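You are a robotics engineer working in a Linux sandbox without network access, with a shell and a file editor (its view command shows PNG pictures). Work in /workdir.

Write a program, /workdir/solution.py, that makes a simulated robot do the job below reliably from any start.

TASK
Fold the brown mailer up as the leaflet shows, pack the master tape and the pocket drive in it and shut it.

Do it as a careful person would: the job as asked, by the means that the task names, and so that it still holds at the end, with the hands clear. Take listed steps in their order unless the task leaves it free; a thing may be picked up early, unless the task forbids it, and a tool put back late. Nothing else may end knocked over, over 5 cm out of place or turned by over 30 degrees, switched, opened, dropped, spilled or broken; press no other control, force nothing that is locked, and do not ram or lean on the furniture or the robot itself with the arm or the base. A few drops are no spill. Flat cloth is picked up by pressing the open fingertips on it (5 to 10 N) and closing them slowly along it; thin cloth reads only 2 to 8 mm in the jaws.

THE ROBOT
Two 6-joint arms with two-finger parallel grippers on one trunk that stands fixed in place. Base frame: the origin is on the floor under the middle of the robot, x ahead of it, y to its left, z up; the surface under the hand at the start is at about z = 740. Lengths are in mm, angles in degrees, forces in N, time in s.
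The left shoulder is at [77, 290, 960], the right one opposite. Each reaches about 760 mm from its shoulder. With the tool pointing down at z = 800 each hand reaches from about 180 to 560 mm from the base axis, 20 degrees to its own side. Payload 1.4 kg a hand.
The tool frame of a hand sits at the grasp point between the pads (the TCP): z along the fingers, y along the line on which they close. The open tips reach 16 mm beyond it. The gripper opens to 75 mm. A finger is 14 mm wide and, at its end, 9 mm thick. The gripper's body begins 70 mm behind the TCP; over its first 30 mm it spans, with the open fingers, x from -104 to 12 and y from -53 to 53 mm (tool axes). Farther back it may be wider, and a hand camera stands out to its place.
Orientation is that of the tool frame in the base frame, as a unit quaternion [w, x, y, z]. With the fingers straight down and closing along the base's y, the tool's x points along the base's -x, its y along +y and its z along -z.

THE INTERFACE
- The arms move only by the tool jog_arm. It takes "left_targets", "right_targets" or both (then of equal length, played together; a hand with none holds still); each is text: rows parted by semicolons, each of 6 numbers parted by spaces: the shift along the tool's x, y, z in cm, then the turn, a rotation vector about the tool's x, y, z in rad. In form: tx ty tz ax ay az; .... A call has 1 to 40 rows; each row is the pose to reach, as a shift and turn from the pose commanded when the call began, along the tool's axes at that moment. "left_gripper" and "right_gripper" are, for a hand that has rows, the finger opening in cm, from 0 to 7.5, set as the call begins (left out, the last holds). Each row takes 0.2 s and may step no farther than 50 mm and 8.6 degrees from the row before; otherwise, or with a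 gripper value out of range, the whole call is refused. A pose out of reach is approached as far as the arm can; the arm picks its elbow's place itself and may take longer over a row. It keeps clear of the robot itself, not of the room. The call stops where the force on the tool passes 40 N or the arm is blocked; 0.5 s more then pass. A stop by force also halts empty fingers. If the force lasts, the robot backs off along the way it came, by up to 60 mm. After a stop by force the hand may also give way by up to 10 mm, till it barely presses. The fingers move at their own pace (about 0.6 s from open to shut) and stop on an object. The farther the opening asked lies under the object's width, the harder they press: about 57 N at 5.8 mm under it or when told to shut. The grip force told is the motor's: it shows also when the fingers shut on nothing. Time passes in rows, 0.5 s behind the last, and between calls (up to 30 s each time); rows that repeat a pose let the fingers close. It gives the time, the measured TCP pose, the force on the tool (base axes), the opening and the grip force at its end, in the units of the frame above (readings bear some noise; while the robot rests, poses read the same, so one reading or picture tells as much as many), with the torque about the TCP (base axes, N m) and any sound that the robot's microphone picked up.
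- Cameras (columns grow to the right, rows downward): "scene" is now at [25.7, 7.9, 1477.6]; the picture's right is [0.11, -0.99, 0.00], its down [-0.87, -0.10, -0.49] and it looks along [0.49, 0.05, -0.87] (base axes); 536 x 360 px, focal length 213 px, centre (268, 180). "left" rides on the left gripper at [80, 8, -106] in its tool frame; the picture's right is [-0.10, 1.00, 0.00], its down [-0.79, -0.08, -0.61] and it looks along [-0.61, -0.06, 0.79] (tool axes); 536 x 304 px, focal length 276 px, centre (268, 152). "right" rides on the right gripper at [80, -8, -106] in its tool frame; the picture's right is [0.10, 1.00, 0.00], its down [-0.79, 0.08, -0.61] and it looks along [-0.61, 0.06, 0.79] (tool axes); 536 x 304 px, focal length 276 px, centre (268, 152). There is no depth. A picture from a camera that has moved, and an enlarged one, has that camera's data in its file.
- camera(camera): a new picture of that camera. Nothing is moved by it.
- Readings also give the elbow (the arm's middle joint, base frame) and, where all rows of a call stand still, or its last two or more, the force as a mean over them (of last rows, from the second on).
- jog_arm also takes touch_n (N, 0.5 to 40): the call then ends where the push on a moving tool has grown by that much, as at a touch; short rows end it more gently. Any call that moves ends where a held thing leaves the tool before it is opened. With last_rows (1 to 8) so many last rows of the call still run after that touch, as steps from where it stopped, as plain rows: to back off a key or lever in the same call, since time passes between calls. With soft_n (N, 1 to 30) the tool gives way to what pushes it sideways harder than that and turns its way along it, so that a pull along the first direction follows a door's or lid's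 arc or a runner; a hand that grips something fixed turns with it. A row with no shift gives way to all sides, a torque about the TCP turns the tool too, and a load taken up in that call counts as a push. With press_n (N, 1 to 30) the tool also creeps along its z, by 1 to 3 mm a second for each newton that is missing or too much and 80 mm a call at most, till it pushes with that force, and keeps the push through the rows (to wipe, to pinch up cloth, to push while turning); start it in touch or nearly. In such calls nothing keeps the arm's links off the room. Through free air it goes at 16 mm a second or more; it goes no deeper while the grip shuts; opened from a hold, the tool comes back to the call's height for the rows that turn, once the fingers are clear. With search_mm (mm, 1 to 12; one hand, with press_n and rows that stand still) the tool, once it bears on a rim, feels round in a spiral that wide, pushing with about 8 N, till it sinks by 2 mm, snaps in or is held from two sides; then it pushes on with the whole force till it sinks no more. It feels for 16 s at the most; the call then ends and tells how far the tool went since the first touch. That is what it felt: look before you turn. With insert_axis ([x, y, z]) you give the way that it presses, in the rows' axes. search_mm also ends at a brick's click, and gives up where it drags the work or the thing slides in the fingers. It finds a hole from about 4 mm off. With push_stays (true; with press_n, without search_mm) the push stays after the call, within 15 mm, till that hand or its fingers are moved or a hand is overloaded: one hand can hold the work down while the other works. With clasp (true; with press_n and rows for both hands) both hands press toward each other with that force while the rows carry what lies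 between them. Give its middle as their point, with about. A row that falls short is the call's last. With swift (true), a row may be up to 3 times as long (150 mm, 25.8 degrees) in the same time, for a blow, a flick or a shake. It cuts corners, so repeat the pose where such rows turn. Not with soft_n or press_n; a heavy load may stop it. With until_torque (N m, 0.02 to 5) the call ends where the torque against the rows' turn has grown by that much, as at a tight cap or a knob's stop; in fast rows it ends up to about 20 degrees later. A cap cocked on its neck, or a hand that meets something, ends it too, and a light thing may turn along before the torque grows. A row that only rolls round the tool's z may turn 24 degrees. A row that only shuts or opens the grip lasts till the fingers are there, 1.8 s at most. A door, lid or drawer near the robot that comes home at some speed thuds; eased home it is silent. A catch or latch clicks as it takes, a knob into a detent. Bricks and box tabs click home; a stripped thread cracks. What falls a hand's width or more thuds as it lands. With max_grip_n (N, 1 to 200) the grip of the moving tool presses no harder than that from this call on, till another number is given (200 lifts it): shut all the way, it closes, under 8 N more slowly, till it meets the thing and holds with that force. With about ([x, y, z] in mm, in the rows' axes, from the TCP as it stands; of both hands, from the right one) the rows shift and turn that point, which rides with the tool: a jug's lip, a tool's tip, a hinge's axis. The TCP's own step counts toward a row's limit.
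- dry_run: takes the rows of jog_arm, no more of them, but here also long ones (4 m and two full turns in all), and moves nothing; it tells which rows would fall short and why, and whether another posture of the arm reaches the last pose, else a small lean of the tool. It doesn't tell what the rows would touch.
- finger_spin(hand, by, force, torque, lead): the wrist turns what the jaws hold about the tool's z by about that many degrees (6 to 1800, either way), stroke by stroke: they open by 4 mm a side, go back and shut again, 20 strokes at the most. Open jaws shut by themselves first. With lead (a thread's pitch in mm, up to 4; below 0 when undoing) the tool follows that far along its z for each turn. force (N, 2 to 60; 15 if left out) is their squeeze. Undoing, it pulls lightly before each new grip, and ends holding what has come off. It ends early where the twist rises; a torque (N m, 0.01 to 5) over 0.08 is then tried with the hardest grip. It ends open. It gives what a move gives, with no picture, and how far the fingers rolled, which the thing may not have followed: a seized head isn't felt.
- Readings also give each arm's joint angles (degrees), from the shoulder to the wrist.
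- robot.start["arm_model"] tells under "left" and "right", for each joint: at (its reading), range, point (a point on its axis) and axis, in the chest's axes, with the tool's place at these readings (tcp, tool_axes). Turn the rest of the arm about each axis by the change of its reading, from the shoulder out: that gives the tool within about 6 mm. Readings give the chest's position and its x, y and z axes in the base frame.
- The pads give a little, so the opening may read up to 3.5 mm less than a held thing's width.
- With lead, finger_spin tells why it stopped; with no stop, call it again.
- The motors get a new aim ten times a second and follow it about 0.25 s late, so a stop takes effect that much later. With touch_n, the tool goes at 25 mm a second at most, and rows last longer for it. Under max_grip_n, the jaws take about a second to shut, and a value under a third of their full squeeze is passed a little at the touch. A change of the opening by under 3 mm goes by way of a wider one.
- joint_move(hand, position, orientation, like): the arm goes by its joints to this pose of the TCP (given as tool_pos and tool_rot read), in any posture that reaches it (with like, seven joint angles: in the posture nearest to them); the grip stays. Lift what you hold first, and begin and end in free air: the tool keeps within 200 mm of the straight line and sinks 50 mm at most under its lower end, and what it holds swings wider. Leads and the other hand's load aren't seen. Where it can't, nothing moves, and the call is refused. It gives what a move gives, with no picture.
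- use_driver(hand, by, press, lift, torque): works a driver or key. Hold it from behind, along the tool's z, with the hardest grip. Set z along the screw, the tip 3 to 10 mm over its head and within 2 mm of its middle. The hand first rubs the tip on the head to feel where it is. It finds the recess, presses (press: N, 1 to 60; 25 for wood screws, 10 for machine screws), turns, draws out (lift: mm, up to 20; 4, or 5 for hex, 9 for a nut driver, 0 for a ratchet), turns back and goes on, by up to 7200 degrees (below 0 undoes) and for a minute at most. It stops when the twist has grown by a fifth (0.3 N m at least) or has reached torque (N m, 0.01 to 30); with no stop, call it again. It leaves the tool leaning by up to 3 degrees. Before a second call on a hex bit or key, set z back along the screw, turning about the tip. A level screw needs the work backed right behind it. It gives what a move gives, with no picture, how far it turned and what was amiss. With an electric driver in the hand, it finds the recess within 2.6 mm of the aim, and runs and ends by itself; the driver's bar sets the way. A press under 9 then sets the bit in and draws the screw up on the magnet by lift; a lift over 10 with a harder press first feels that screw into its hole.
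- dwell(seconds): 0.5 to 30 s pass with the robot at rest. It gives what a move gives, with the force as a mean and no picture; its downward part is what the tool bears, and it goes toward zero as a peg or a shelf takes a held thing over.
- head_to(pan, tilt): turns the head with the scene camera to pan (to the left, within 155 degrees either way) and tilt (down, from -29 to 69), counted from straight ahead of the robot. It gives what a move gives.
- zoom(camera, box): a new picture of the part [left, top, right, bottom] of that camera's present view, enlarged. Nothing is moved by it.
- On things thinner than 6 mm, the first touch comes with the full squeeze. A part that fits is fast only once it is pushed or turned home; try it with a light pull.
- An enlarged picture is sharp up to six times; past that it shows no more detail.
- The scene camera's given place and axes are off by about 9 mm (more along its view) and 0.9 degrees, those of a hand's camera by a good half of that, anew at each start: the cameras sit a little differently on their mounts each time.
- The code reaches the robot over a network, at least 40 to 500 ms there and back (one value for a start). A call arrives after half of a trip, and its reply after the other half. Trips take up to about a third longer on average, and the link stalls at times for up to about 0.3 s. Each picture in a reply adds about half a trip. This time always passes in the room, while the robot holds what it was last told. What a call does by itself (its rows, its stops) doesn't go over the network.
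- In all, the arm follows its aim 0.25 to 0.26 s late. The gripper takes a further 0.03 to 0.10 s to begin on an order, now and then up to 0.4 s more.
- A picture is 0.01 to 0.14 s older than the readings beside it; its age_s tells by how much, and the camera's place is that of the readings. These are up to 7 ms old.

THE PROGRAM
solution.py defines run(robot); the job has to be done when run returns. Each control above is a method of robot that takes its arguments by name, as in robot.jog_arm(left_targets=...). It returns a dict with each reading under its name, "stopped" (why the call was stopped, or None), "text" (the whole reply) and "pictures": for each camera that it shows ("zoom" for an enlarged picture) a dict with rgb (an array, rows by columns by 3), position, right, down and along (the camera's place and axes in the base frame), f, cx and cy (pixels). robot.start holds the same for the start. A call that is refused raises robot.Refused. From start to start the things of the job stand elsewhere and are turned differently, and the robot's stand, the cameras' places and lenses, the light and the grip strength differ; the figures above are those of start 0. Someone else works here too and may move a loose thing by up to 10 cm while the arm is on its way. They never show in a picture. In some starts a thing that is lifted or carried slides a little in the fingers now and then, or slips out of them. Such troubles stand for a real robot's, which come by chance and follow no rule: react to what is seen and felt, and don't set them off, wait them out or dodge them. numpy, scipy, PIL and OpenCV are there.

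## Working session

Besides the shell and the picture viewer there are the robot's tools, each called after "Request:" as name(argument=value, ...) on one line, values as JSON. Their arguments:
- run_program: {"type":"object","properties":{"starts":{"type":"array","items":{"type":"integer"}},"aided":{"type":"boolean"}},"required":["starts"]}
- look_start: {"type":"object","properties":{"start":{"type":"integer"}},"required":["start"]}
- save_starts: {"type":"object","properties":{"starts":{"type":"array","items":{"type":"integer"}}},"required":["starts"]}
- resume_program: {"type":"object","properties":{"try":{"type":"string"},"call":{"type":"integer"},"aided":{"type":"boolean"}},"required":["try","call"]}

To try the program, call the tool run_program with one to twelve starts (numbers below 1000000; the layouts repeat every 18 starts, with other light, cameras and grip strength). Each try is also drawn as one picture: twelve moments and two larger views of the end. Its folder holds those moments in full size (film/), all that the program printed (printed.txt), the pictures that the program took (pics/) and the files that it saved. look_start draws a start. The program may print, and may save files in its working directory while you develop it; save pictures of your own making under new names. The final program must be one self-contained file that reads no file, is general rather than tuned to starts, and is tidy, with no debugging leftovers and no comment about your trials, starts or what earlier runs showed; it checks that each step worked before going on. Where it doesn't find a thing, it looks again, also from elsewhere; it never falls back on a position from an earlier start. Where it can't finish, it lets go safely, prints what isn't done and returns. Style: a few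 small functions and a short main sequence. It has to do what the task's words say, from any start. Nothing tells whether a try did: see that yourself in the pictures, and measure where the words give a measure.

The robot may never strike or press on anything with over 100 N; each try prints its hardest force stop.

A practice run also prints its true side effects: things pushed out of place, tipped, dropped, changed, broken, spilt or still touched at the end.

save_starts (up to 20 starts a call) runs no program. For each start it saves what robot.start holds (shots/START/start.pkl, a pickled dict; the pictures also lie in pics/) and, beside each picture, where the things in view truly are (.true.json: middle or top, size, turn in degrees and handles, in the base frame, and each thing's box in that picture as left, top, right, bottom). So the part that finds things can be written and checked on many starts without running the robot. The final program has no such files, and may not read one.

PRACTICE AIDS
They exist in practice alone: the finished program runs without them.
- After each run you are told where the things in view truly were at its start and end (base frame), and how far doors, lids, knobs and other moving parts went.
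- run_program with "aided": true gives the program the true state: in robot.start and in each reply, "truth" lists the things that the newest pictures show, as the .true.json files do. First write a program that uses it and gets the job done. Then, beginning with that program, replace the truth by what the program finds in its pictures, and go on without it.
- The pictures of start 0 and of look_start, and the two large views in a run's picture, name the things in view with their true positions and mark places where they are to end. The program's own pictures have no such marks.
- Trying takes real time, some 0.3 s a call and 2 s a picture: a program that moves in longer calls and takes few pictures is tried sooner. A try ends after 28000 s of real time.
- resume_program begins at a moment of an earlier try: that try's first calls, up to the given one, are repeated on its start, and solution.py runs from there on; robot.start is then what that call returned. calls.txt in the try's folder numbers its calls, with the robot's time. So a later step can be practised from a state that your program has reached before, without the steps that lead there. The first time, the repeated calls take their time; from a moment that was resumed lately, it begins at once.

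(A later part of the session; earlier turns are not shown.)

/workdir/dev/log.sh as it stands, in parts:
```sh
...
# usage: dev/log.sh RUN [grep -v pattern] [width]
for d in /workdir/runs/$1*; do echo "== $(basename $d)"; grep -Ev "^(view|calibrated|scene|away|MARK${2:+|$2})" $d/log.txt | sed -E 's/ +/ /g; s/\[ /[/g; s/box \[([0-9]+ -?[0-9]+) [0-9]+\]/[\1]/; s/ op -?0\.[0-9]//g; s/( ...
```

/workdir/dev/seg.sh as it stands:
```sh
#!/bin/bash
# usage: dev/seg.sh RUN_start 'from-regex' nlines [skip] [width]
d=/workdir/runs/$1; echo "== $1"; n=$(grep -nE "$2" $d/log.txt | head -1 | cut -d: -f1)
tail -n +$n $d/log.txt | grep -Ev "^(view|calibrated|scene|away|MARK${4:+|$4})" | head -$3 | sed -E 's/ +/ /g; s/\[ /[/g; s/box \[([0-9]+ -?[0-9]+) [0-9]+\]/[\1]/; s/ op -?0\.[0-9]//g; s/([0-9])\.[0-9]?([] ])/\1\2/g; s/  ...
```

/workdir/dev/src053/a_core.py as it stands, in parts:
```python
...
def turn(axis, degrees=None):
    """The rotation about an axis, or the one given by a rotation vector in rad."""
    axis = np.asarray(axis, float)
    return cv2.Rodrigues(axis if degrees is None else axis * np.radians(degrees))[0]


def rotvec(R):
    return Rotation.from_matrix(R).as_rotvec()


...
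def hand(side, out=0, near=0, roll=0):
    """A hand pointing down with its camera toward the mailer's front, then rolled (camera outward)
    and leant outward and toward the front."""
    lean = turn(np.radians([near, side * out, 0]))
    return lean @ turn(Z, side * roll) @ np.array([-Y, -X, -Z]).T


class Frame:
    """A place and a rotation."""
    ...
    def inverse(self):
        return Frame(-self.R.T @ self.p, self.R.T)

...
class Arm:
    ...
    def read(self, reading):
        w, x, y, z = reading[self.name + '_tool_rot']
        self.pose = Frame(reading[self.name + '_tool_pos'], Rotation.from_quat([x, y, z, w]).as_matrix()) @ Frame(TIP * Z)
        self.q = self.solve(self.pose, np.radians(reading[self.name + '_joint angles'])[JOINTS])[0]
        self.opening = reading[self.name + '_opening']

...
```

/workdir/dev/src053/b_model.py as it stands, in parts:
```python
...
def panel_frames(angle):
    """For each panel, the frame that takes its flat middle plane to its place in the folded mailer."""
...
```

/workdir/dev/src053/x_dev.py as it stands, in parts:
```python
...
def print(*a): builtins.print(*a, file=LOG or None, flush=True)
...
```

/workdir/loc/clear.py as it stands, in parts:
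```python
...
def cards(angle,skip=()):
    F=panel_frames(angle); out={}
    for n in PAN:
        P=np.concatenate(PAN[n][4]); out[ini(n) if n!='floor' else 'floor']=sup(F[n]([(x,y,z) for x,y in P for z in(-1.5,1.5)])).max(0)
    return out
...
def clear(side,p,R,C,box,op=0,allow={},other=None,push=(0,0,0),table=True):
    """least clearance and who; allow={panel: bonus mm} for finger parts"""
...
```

```bash
cd /workdir && awk '/^#(207|208|209) /{p=1} /^#210 /{p=0} p' runs/053_start21/replies.txt | grep -E '^#|^left_(tool_pos|contact|joint|opening)|time_s|short|row' | cut -c1-150; for s in 21 34 33 32 22 24 35 19 26 18 28 120; do echo -n "$s: "; grep -B4 -m1 -E '^held|missed the lid' runs/053_start$s/log.txt | grep '^look' | tail -1 | grep -oE '(bw|llw|l|lbe|rbe)=[-0-9]+\([-0-9?]+\)' | tr '\n' ' '; grep -m1 -E '^held|missed the lid' runs/053_start$s/log.txt | sed -E 's/ +/ /g' | grep -oE 'box \[[^]]*\] [-0-9/]+|LIMIT.*' | tr '\n' ' '; echo; done
```

```text
#207 sent [array([ 310., -276.,  952.]), array([315., 273., 951.])]
time_s: 489.5
left_tool_pos: [501.9, 188.3, 885.1]
left_contact_force: [0.0, 0.5, 2.1]
left_opening: 56.3
left_joint angles: [-0.5, 50.5, 0.0, 63.3, 72.0, 33.3, -75.7]
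#208 sent [array([ 310., -276.,  952.]), array([501., 190., 885.])]
time_s: 491.1
left_tool_pos: [473.0, 109.9, 840.6]
left_contact_force: [-4.6, -0.6, 0.3]
left_opening: 56.3
left_joint angles: [9.4, 44.5, 0.0, 85.6, 41.1, 32.5, -58.2]
#209 sent [array([ 310., -276.,  952.]), array([472., 109., 841.])]
time_s: 492.3
left_tool_pos: [471.7, 110.0, 840.6]
left_contact_force: [-1.4, 0.1, -0.2]
left_opening: 0.1
left_joint angles: [9.4, 44.4, 0.0, 85.6, 41.4, 32.5, -58.5]
21: bw=65(66?) rbe=78(81?) lbe=86(87) llw=22(23) box [357 -4 741] -91/0 LIMIT {'left': (4, [-1, 40, 54, 88, 34, -69])} 
34: bw=62(63?) rbe=83(83?) lbe=84(84) llw=20(21) box [349 -59 784] -79/55 LIMIT {'left': (2, [2, 43, 50, 88, 34, -64])} 
33: bw=67(67?) rbe=77(77?) lbe=85(86) llw=24(25) box [439 71 749] -90/5 LIMIT {'left': (12, [-4, 58, 25, 82, 32, -60])} 
32: bw=69(69?) rbe=84(84) lbe=83(83) llw=24(24) box [377 5 742] -92/0 LIMIT {'left': (2, [2, 44, 49, 88, 34, -70])} 
22: bw=64(64?) rbe=74(74?) lbe=86(86) llw=23(22) box [396 22 742] -88/0 LIMIT {'left': (4, [1, 50, 39, 88, 34, -62])} 
24: bw=66(66?) rbe=80(81) lbe=85(85) llw=19(20) box [387 23 742] -89/0 LIMIT {'left': (3, [2, 46, 46, 88, 34, -67])} 
35: bw=65(65?) rbe=86(85) lbe=86(86) llw=25(24) box [392 23 742] -88/0 LIMIT {'left': (4, [2, 49, 41, 88, 34, -64])} 
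19: bw=68(67?) rbe=84(83?) lbe=83(82) llw=23(24) box [399 21 742] -90/0 LIMIT {'left': (3, [2, 46, 45, 88, 34, -68])} 
26: bw=78(77?) rbe=84(82?) lbe=90(89) llw=19(19) box [376 23 742] -89/0 
18: bw=66(66?) rbe=81(80?) lbe=85(85) llw=21(21) box [403 16 742] -90/0 LIMIT {'left': (4, [2, 48, 41, 88, 34, -66])} 
28: bw=78(77?) rbe=85(84?) lbe=91(90) llw=28(25) box [403 16 742] -89/0 
120: bw=65(66?) rbe=83(83?) lbe=85(85) llw=22(22) box [387 23 742] -89/0 LIMIT {'left': (2, [1, 42, 53, 88, 34, -68])} 
```

```bash
cd /workdir && for s in runs/050_start*; do echo -n "$s: "; grep -B4 -m1 -E '^held|missed the lid' $s/log.txt | grep '^look' | tail -1 | grep -oE 'box \[[^]]*\]|(bw|llw|l|lbe|rbe)=[-0-9]+\([-0-9?]+\)' | tr '\n' ' '; grep -m1 -E '^held|missed the lid' $s/log.txt | sed -E 's/ +/ /g' | grep -oE 'box \[[^]]*\] [-0-9/]+|LIMIT.*' | tr '\n' ' '; echo; done; cat loc/clear.py | head -40
```

```text
runs/050_start10: box [385.8  22.2 740.8] bw=77(77?) rbe=85(85?) lbe=74(75) llw=26(24) box [387 19 742] -89/0 
runs/050_start11: box [378.2  22.4 740.7] bw=66(65?) rbe=80(79?) lbe=85(83) llw=28(25) box [389 20 742] -89/0 LIMIT {'left': (2, [2, 44, 48, 88, 34, -68])} 
runs/050_start13: box [383.3  20.7 740.7] bw=69(68?) rbe=83(82?) lbe=85(84) llw=18(18) box [389 20 742] -89/0 LIMIT {'left': (2, [2, 43, 50, 88, 34, -71])} 
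runs/050_start14: box [384.   23.6 740.8] bw=65(64?) rbe=81(80) lbe=84(84) llw=22(21) box [404 18 742] -88/0 LIMIT {'left': (4, [2, 48, 42, 88, 34, -65])} 
runs/050_start17: box [383.6  24.8 740.6] bw=79(56?) rbe=74(84) lbe=78(82) llw=44(16) box [325 42 791] -88/58 
runs/050_start2: box [387.1  17.8 740.4] bw=77(77?) rbe=79(79?) lbe=81(82) llw=22(22) box [382 12 742] -91/0 
runs/050_start3: box [389.5  24.4 740.9] bw=65(65?) rbe=82(82?) lbe=89(85) llw=26(26) box [402 19 743] -91/1 LIMIT {'left': (4, [2, 45, 47, 88, 34, -67])} 
runs/050_start4: box [377.8  17.9 740.9] bw=75(75?) rbe=84(84?) lbe=73(74) llw=19(20) box [382 9 742] -92/0 LIMIT {'left': (2, [4, 44, 48, 88, 35, -75])} 
runs/050_start5: box [381.3  18.1 740.8] bw=77(77?) rbe=85(85) lbe=75(76) llw=17(17) box [382 18 742] -90/0 
runs/050_start6: box [384.2  19.  740.7] bw=79(56?) rbe=78(79) lbe=76(77) box [316 32 790] -90/57 
runs/050_start7: box [384.9  18.2 740.6] bw=76(76?) rbe=84(84?) lbe=74(75) llw=23(24) box [386 12 742] -91/0 
runs/050_start9: box [383.2  19.4 741. ] bw=68(68?) rbe=82(82) lbe=82(82) llw=15(16) box [404 14 742] -91/0 LIMIT {'left': (3, [3, 46, 44, 88, 34, -68])} 
"""Clearance of a hand pose to the mailer's panels, the table, the plate and the other arm."""
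exec(open('/workdir/loc/h.py').read())
from sim import finger,handv,PAN,cylv,Kin
from guard import DIRS,gdist
_s=Sim(); JOB=Job(_s); KIN=_s.kin
def sup(V): return (np.float32(V)@DIRS.T)
def cards(angle,skip=()):
    F=panel_frames(angle); out={}
    for n in PAN:
        P=np.concatenate(PAN[n][4]); out[ini(n) if n!='floor' else 'floor']=sup(F[n]([(x,y,z) for x,y in P for z in(-1.5,1.5)])).max(0)
    return out
def hand_parts(side,p,R,op=0):
    T=Frame(p,R)@Frame(-TIP*Z); parts={}
    for f in(1,-1):
        for i,V in enumerate(finger(f)): parts['f%d%s'%(i,'+-'[f<0])]=T(V+[0,f*op/2,0])
    for nm,V in zip(('body','motor','camera','stalk'),handv(-side)): parts[nm]=T(V)
    return parts
def ik(side,p,R,box,push=(0,0,0)):
    a=JOB.hands.arm[side]; q0=np.radians([25,50,55,75,60*(-1 if 0 else 1),0]); 
    q,miss=a.solve(box@Frame(p,R),a.q); tr=a.forward(q)[1][:3].T@(box.R@vec(*push))/1000/STIFFNESS
    m=np.degrees(np.minimum(q-a.limits[0],a.limits[1]-q)).min()
    return q,(m if miss<1 else -miss),tr
def clear(side,p,R,C,box,op=0,allow={},other=None,push=(0,0,0),table=True):
    """least clearance and who; allow={panel: bonus mm} for finger parts"""
    parts=hand_parts(side,p,R,op); q,m,tr=ik(side,p,R,box,push); res=[(m*2,'ik')]
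    J=box.inverse()(JOB.hands.arm[side].links(q)[1]); ax=JOB.hands.arm[side].links(q)[2]@box.R
    parts['j4']=cylv(J[3]-ax[3]*70,J[3]+ax[3]*70,30); parts['j5']=cylv(J[4],J[4]-ax[4]*55*np.sign(ax[4]@(J[5]-J[4])),32); parts['fore']=cylv(J[2],J[3],36)
    plate=sup(box.inverse()(SHOULDER_PLATE)).max(0); names=list(C); M=np.array([C[n] for n in names])
    for k,V in parts.items():
        lo=sup(V).min(0); D=(lo[None]-M).max(1)
        for n,d in zip(names,D): res.append((d+(allow.get(n,0) if k[0]=='f' and k!='fore' else 0)+(allow.get(n+'0',0) if k[:2]=='f0' else 0),k+'/'+n))
        if k[0]!='f' or k[1]!='0': res.append((V[:,2].min(),k+'/table'))
        if k[0]!='f' or k=='fore': res.append(((lo-plate).max(),k+'/plate'))
    if other is not None:
        g=gdist(KIN,*((other,q+tr) if side>0 else (q+tr,other))); res.append((g[0]-15,'guard '+g[1]))
    res.sort(); return res
def best(side,p,C,box,outs,nears,rolls,n=3,**k):
    L=[(clear(side,p,hand(side,o,ne,r),C,box,**k)[:2],(o,ne,r)) for o in outs for ne in nears for r in rolls]
    L.sort(key=lambda x:-x[0][0][0]); return '; '.join('%s %.0f %s'%(s,c[0][0],c[0][1]) for c,s in L[:n])
def show(res,n=3): return ', '.join('%.0f %s'%r for r in res[:n])
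```

```bash
cd /workdir && cat > /tmp/c1.py <<'E'
exec(open('/workdir/loc/clear.py').read())
box=Frame((381,45,740),turn(Z,-90))
def test(bw,llw,op,off,share,side=-1,point=(-57,51,91),out=55,lid=0):
    ang={'front wall':85,'back wall':bw,'lid':lid,'left lid wing':llw,'left back ear':85,'right back ear':82,'left front ear':92,'right front ear':92}
    R=turn(X,-2)@hand(side,out,0,90); upright=Frame(point,R)
    now=panel_frames(ang)['lid']@panel_frames({'back wall':91})['lid'].inverse()@upright
    rolled=R@turn(rotvec(R.T@now.R)*(share,1,1))
    n=panel_frames(ang)['lid'].R@Z
    C=cards(ang); res=[]
    for d in (95,75,60,50,40,30,20,10,0):
        r=clear(side,now(-d*Z)+off*n,rolled,C,box,op=op)
        ikm=[x for x in r if x[1]=='ik'][0][0]/2
        r=[x for x in r if x[1]!='ik']; res.append((r[0][0],r[0][1],d,ikm))
    m=min(res); return '%.0f %s d=%d ik %.0f'%(m[0],m[1],m[2],min(x[3] for x in res))
for bw,llw in ((62,22),(66,22),(66,28),(77,22),(85,22)):
    print(bw,llw,' | '.join('%s'%(test(bw,llw,op,off,sh)) for op,off,sh in ((56,0,.3),(75,0,.3),(75,8,.3),(75,8,.6),(75,8,1))))
E
python3 /tmp/c1.py
```

```text
62 22 4 body/llw d=0 ik 5 | 4 body/llw d=0 ik 5 | 5 body/llw d=0 ik 7 | 5 body/llw d=0 ik -2 | 6 body/llw d=0 ik -7
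66 22 4 f0-/llw d=75 ik 9 | 4 body/llw d=0 ik 9 | 5 body/llw d=0 ik 11 | 6 body/llw d=0 ik 0 | 7 body/llw d=0 ik -4
66 28 -1 f0-/llw d=75 ik 9 | 5 body/llw d=0 ik 9 | 6 body/llw d=0 ik 11 | 8 body/llw d=0 ik 0 | 9 body/llw d=0 ik -4
77 22 4 f0-/llw d=75 ik 19 | 5 body/llw d=0 ik 19 | 6 body/llw d=0 ik 20 | 6 body/llw d=0 ik 14 | 7 body/llw d=0 ik 6
85 22 3 f0-/llw d=75 ik 25 | 7 body/llw d=0 ik 25 | 7 body/llw d=0 ik 26 | 7 body/llw d=0 ik 24 | 6 body/llw d=0 ik 21
```

```bash
cd /workdir && for d in runs/053_start* runs/050_start{2,4,5,7,9,10,11,13}; do grep -q '^clamp' $d/log.txt || continue; echo -n "$(basename $d): "; grep -B3 -m1 -E '^clamp' $d/log.txt | grep '^look' | tail -1 | grep -oE ' (bw|l)=[-0-9]+\([-0-9?]+\)' | tr -d '\n'; grep -m2 -E '^(clamp|tuck 1?[0-9] |tuck 2[0-9] )' $d/log.txt | sed -E 's/ +/ /g; s/\[ /[/g; s/ #[0-9]+ t=[0-9]+ box \[[^]]*\] -?[0-9]+//; s/ R \[[^]]*\] F \[[^]]*\] op -?[0-9.]+//; s/ LIMIT.*//; s/([0-9])\.[0-9]?([] ])/\1\2/g; s/ op.*//; s/ llw=[-0-9?]+//' | tr '\n' ';'; n=$(grep -m1 '^clamp' $d/log.txt | grep -oE '#[0-9]+'); [ -f $d/replies.txt ] && awk "/^$n /{p=1} p&&/left_grasp_force/{print; exit}" $d/replies.txt || echo; done
```

```text
053_start120:  bw=82(82?)clamp/0 bw=82 l=8 tf=-0 L [-59 53 114] F [0 0 -14];tuck 20/2 bw=82 l=12 tf=21 L [-59 59 114] F [0 6 -14 ];left_grasp_force: 51.2
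053_start18:  bw=85(85?)clamp/0 bw=85 l=6 tf=0 L [-59 55 114] F [-0 -0 -13];tuck 19/0 bw=85 l=9 tf=24 L [-59 58 114] F [-0 5 -13];left_grasp_force: 56.9
053_start19:  bw=84(83?)clamp/0 bw=84 l=7 tf=0 L [-58 53 113] F [-0 0 -14];tuck 21/1 bw=84 l=12 tf=30 L [-58 57 113] F [-0 5 -14];left_grasp_force: 54.7
053_start21:  bw=84(85?)clamp/0 bw=86 l=4 tf=-1 L [-58 54 112] F [-0 0 -13];tuck 21/2 bw=85 l=10 tf=23 L [-59 61 112 ] F [0 6 -13];left_grasp_force: 52.7
053_start22:  bw=83(83?)clamp/0 bw=83 l=7 tf=-0 L [-61 54 116] F [-0 -0 -13];tuck 21/4 bw=83 l=13 tf=26 L [-59 63 116 ] F [-1 4 -13];left_grasp_force: 57.0
053_start24:  bw=85(85?)clamp/0 bw=85 l=6 tf=-0 L [-58 56 116] F [0 -0 -14];tuck 20/3 bw=85 l=11 tf=23 L [-59 57 115] F [-1 5 -13];left_grasp_force: 58.6
053_start26:  bw=83(82?) l=9(9?)clamp/3 bw=82 l=14 tf=0 L [-59 60 115 ] F [-0 -1 -13];tuck 19/12 bw=82 l=28 tf=31 L [-57 65 111] F [-2 3 -12];left_grasp_force: 51.7
053_start28:  bw=83(83?)clamp/0 bw=85 l=6 tf=0 L [-59 53 113] F [0 0 -14 ];tuck 18/1 bw=85 l=9 tf=24 L [-59 59 113] F [1 6 -13];left_grasp_force: 59.8
053_start32:  bw=82(82?)clamp/0 bw=85 l=6 tf=-0 L [-61 55 115] F [0 -0 -14];tuck 18/0 bw=85 l=9 tf=25 L [-59 60 115] F [-1 5 -13];left_grasp_force: 55.9
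053_start35:  bw=87(86?)clamp/0 bw=86 l=4 tf=-0 L [-57 53 116] F [0 -0 -14];tuck 19/2 bw=86 l=9 tf=24 L [-58 55 115] F [-1 5 -14];left_grasp_force: 52.7
050_start2:  bw=82(83?)clamp/0 bw=85 l=6 tf=0 L [-60 54 115 ] F [0 0 -14 ];tuck 19/0 bw=85 l=9 tf=23 L [-59 59 114] F [-0 5 -13];
050_start4:  bw=83(83?)clamp/0 bw=85 l=5 tf=-0 L [-59 54 114] F [-0 -1 -14];tuck 21/3 bw=85 l=11 tf=23 L [-59 59 113] F [-1 4 -13];
050_start5:  bw=82(82?)clamp/0 bw=85 l=6 tf=0 L [-61 53 113] F [0 0 -14];tuck 19/0 bw=85 l=9 tf=22 L [-60 59 113] F [0 6 -13];
050_start7:  bw=83(83?)clamp/0 bw=85 l=6 tf=0 L [-59 53 113] F [0 -0 -14];tuck 19/2 bw=85 l=10 tf=22 L [-59 57 113] F [-0 5 -13];
050_start9:  bw=85(86?)clamp/0 bw=86 l=5 tf=-0 L [-60 53 113] F [0 -0 -14];tuck 19/2 bw=86 l=10 tf=24 L [-59 57 113] F [-0 5 -13];
050_start10:  bw=83(83?)clamp/0 bw=85 l=6 tf=0 L [-60 53 113] F [0 0 -14 ];tuck 20/2 bw=85 l=11 tf=24 L [-60 58 113] F [0 6 -13];
050_start11:  bw=85(84?)clamp/0 bw=84 l=6 tf=1 L [-58 55 115] F [0 0 -14];tuck 19/0 bw=84 l=9 tf=26 L [-56 59 114] F [0 6 -14 ];
050_start13:  bw=82(82?)clamp/0 bw=83 l=7 tf=0 L [-62 57 115] F [0 -0 -14];tuck 18/2 bw=83 l=12 tf=23 L [-57 60 115] F [-0 5 -13];
```

```bash
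cd /workdir && dev/seg.sh 053_start33 '^MARK ears' 75 '  TEXT|STOPPED|look|touch' 200 | sed -E 's/ L \[[^]]*\] F \[[^]]*\]( op [0-9.]+)?//' | head -3; awk '/^MARK ears/{p=1} p' runs/053_start33/log.txt | grep -Ev '^(  TEXT|STOPPED|look|touch|MARK)' | head -52 | sed -E 's/ +/ /g; s/\[ /[/g; s/box \[([0-9]+ -?[0-9]+) [0-9]+\]/[\1]/; s/([0-9])\.[0-9]?([] ])/\1\2/g; s/ t=[0-9]+//;s/ L \[[^]]*\] F \[[^]]*\]( op [0-9.]+)?//' | cut -c1-190
```

```text
== 053_start33
carried #183 [451 71] -90/1
held #194 [439 71] -90/5 fw=85 bw=68 l=9 LIMIT {'left': (12, [-4, 58, 25, 82, 32, -60])}
carried #183 [451 71] -90/1
held #194 [439 71] -90/5 fw=85 bw=68 l=9 LIMIT {'left': (12, [-4, 58, 25, 82, 32, -60])}
lift #199 [439 77] -90/5 row=13 R [147 -26 99] F [-0 -0 -0] op 0
roll 63 24 #204 [441 76] -90/5 row=50 rwt=42 riw=14 fw=85? bw=68 l=10 llw=3 R [152 -17 93] F [-1 1 -1 ] op 61.7
roll 90 72 #205 [441 76] -90/5 row=88 rwt=66 riw=14 fw=85 bw=68 l=10 llw=3 R [73 -15 70] F [-0 0 -2] op 61.8
roll 90 152 #206 [440 75] -90/5 row=88 rwt=65 riw=86 fw=85 bw=68 l=10 llw=3 R [86 -15 32] F [2 1 -5] op 61.9
deep #208 [440 71] -89/5 row=88 rwt=56 riw=93 fw=85 bw=68 R [71 -13 20] F [0 1 -1] op 45.9
shut #209 [447 82] -93/4 row=90 rwt=57 riw=122 fw=85 bw=68 R [69 -14 19] F [1 1 -0] op 8.4
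rock 20 0 #213 [446 80] -92/4 row=90 rwt=56 riw=122 R [71 -15 19] F [0 -0 -11] op 10 g 16 lean 1.0
rock 20 4 #214 [446 80] -92/4 row=90 rwt=57 riw=122 R [73 -16 18] F [2 -0 -11 ] op 12 g 22 lean -2.5
rock 20 9 #215 [448 82] -93/3 row=90 rwt=57 riw=122 R [71 -16 18] F [3 0 -11 ] op 14 g 22 lean -6.4
rock 20 13 #216 [448 82] -94/2 row=90 rwt=57 riw=122 R [71 -16 18] F [4 0 -11] op 17 g 23 lean -10.2
shut #220 [445 82] -92/2 row=90 rwt=55 riw=124 fw=85 bw=66 R [69 -15 19] F [0 0 0] op 8.6
rock 12 0 #225 [444 78] -90/2 row=90 rwt=52 riw=122 R [71 -15 18] F [0 -0 -10] op 13 g 6 lean 0 LIMIT {'left': (2, [7, 65, 25, 78, 35, -74])}
rock 12 5 #226 [444 78] -91/2 row=90 rwt=57 riw=122 R [74 -16 17] F [1 -0 -10] op 14 g 12 lean -4.4
rock 12 10 #227 [447 80] -92/2 row=90 rwt=57 riw=122 R [74 -16 17] F [2 -0 -10] op 16 g 13 lean -8.4
rock 12 15 #228 [447 80] -92/1 row=90 rwt=58 riw=121 R [73 -17 17] F [2 0 -10] op 19 g 11 lean -12.8
shut #233 [447 81] -92/2 row=90 rwt=55 riw=123 fw=85 bw=65 R [69 -16 18] F [0 -0 1] op 8 LIMIT {'left': (2, [7, 65, 25, 78, 35, -74])}
rock 30 0 #237 [448 82] -92/1 row=90 rwt=57 riw=122 R [67 -16 20] F [0 -0 -11] op 8 g 32 lean 0.6
rock 30 5 #238 [450 83] -94/0 row=90 rwt=57 riw=122 R [67 -16 20] F [2 -0 -11] op 9 g 31 lean -3.0
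rock 30 10 #239 [450 83] -94/0 row=90 rwt=57 riw=122 R [68 -16 20] F [4 0 -11] op 12 g 33 lean -7.0
rock 30 15 #240 [450 84] -94/0 row=90 rwt=57 riw=122 R [70 -17 19] F [6 0 -11] op 15 g 31 lean -11.5
shut #244 [447 80] -91/0 row=90 rwt=56 riw=123 fw=85 bw=65 R [70 -15 24] F [-0 1 -1] op 8.2
stroke #248 [441 77] -89/0 row=90 rwt=51 riw=122 R [72 -22 19] F [0 -0 -11 ] op 14 g 5 lean -0.5
shut #250 [442 78] -90/0 row=90 rwt=56 riw=123 fw=83 bw=65 R [72 -22 17] F [0 0 0] op 8.2
shut #255 [438 75] -89/0 row=90 rwt=56 riw=123 fw=83 bw=65 R [77 -23 18] F [0 -0 1] op 8.2
stroke #259 [438 74] -89/0 row=90 rwt=52 riw=122 R [77 -25 18] F [1 -0 -10] op 14 g 5 lean -1.7
shut #261 [440 77] -91/0 row=90 rwt=56 riw=123 fw=83 bw=65 R [72 -27 18] F [0 1 -0] op 8.2
shut #266 [440 76] -90/0 row=90 rwt=56 riw=123 fw=83 bw=65 R [75 -24 20] F [0 0 1] op 8.0
stroke #270 [439 72] -88/0 row=90 rwt=51 riw=122 R [79 -22 18] F [0 -0 -10] op 13 g 5 lean 2.7
shut #272 [437 70] -87/1 row=90 rwt=55 riw=124 fw=82 bw=65 R [82 -24 17] F [-1 0 -1] op 8.5
rock 20 0 #276 [446 74] -90/0 row=90 rwt=57 riw=122 R [76 -20 21] F [0 0 -11] op 8 g 20 lean 0.5
rock 20 4 #277 [447 75] -91/0 row=90 rwt=58 riw=122 R [76 -20 20] F [2 -0 -10] op 9 g 26 lean -2.7
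rock 20 9 #278 [447 76] -91/0 row=90 rwt=58 riw=121 R [76 -21 20] F [3 0 -10] op 11 g 21 lean -6.1
rock 20 13 #279 [447 76] -91/0 row=90 rwt=57 riw=122 R [77 -22 20] F [4 1 -11] op 15 g 22 lean -10.4
shut #284 [447 77] -89/0 row=90 rwt=54 riw=124 fw=82 bw=66 R [76 -19 25] F [0 1 -1] op 8 LIMIT {'left': (2, [7, 65, 25, 78, 35, -74])}
rock 12 0 #288 [448 75] -88/0 row=90 rwt=52 riw=122 R [74 -19 23] F [0 -0 -11] op 13 g 7 lean 0.7
rock 12 5 #289 [448 75] -88/0 row=90 rwt=54 riw=122 R [76 -19 23 ] F [1 -0 -11 ] op 13 g 9 lean -3.5
rock 12 10 #290 [448 75] -89/0 row=90 rwt=57 riw=122 R [79 -19 23] F [2 0 -11] op 14 g 16 lean -8.2
rock 12 15 #291 [448 75] -89/0 row=90 rwt=57 riw=122 R [80 -20 23] F [2 1 -11] op 18 g 13 lean -13.0
shut #296 [450 79] -89/1 row=90 rwt=55 riw=124 fw=82 bw=66 R [73 -19 27] F [0 0 -0] op 8 LIMIT {'left': (2, [7, 65, 25, 78, 35, -74])}
rock 30 0 #300 [452 80] -89/1 row=90 rwt=56 riw=122 R [71 -18 28 ] F [0 0 -12] op 8 g 37 lean 0.7
rock 30 5 #301 [454 80] -90/0 row=90 rwt=57 riw=122 R [71 -19 27] F [3 0 -11] op 9 g 32 lean -2.6
rock 30 10 #302 [454 80] -90/0 row=90 rwt=58 riw=121 R [73 -19 27] F [4 1 -12] op 12 g 31 lean -7.3
rock 30 15 #303 [454 80] -90/0 row=90 rwt=58 riw=121 R [75 -18 27] F [6 1 -12] op 14 g 32 lean -11.7
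shut #307 [452 81] -90/0 row=90 rwt=55 riw=124 fw=82 bw=66 R [71 -18 30] F [0 1 -1] op 8.2
stroke #311 [446 79] -88/0 row=90 rwt=50 riw=122 R [71 -23 25] F [0 0 -13] op 14 g 6 lean -0.2
stroke #312 [446 78] -88/0 row=90 rwt=51 riw=121 R [71 -23 22] F [0 0 -17] op 14 g 5 lean 0.4
shut #314 [445 79] -89/0 row=90 rwt=56 riw=123 fw=80 bw=66 R [72 -26 22] F [0 1 -0] op 8.1
stroke #318 [443 76] -87/0 row=90 rwt=52 riw=122 R [76 -24 20] F [0 0 -12] op 12 g 10 lean 1.4
shut #320 [442 74] -88/1 row=90 rwt=57 riw=122 fw=80 bw=65 R [79 -25 21] F [-0 0 -1 ] op 8.1
stroke #324 [443 75] -88/1 row=90 rwt=52 riw=122 R [78 -24 21] F [1 0 -12] op 14 g 6 lean -1.2
```

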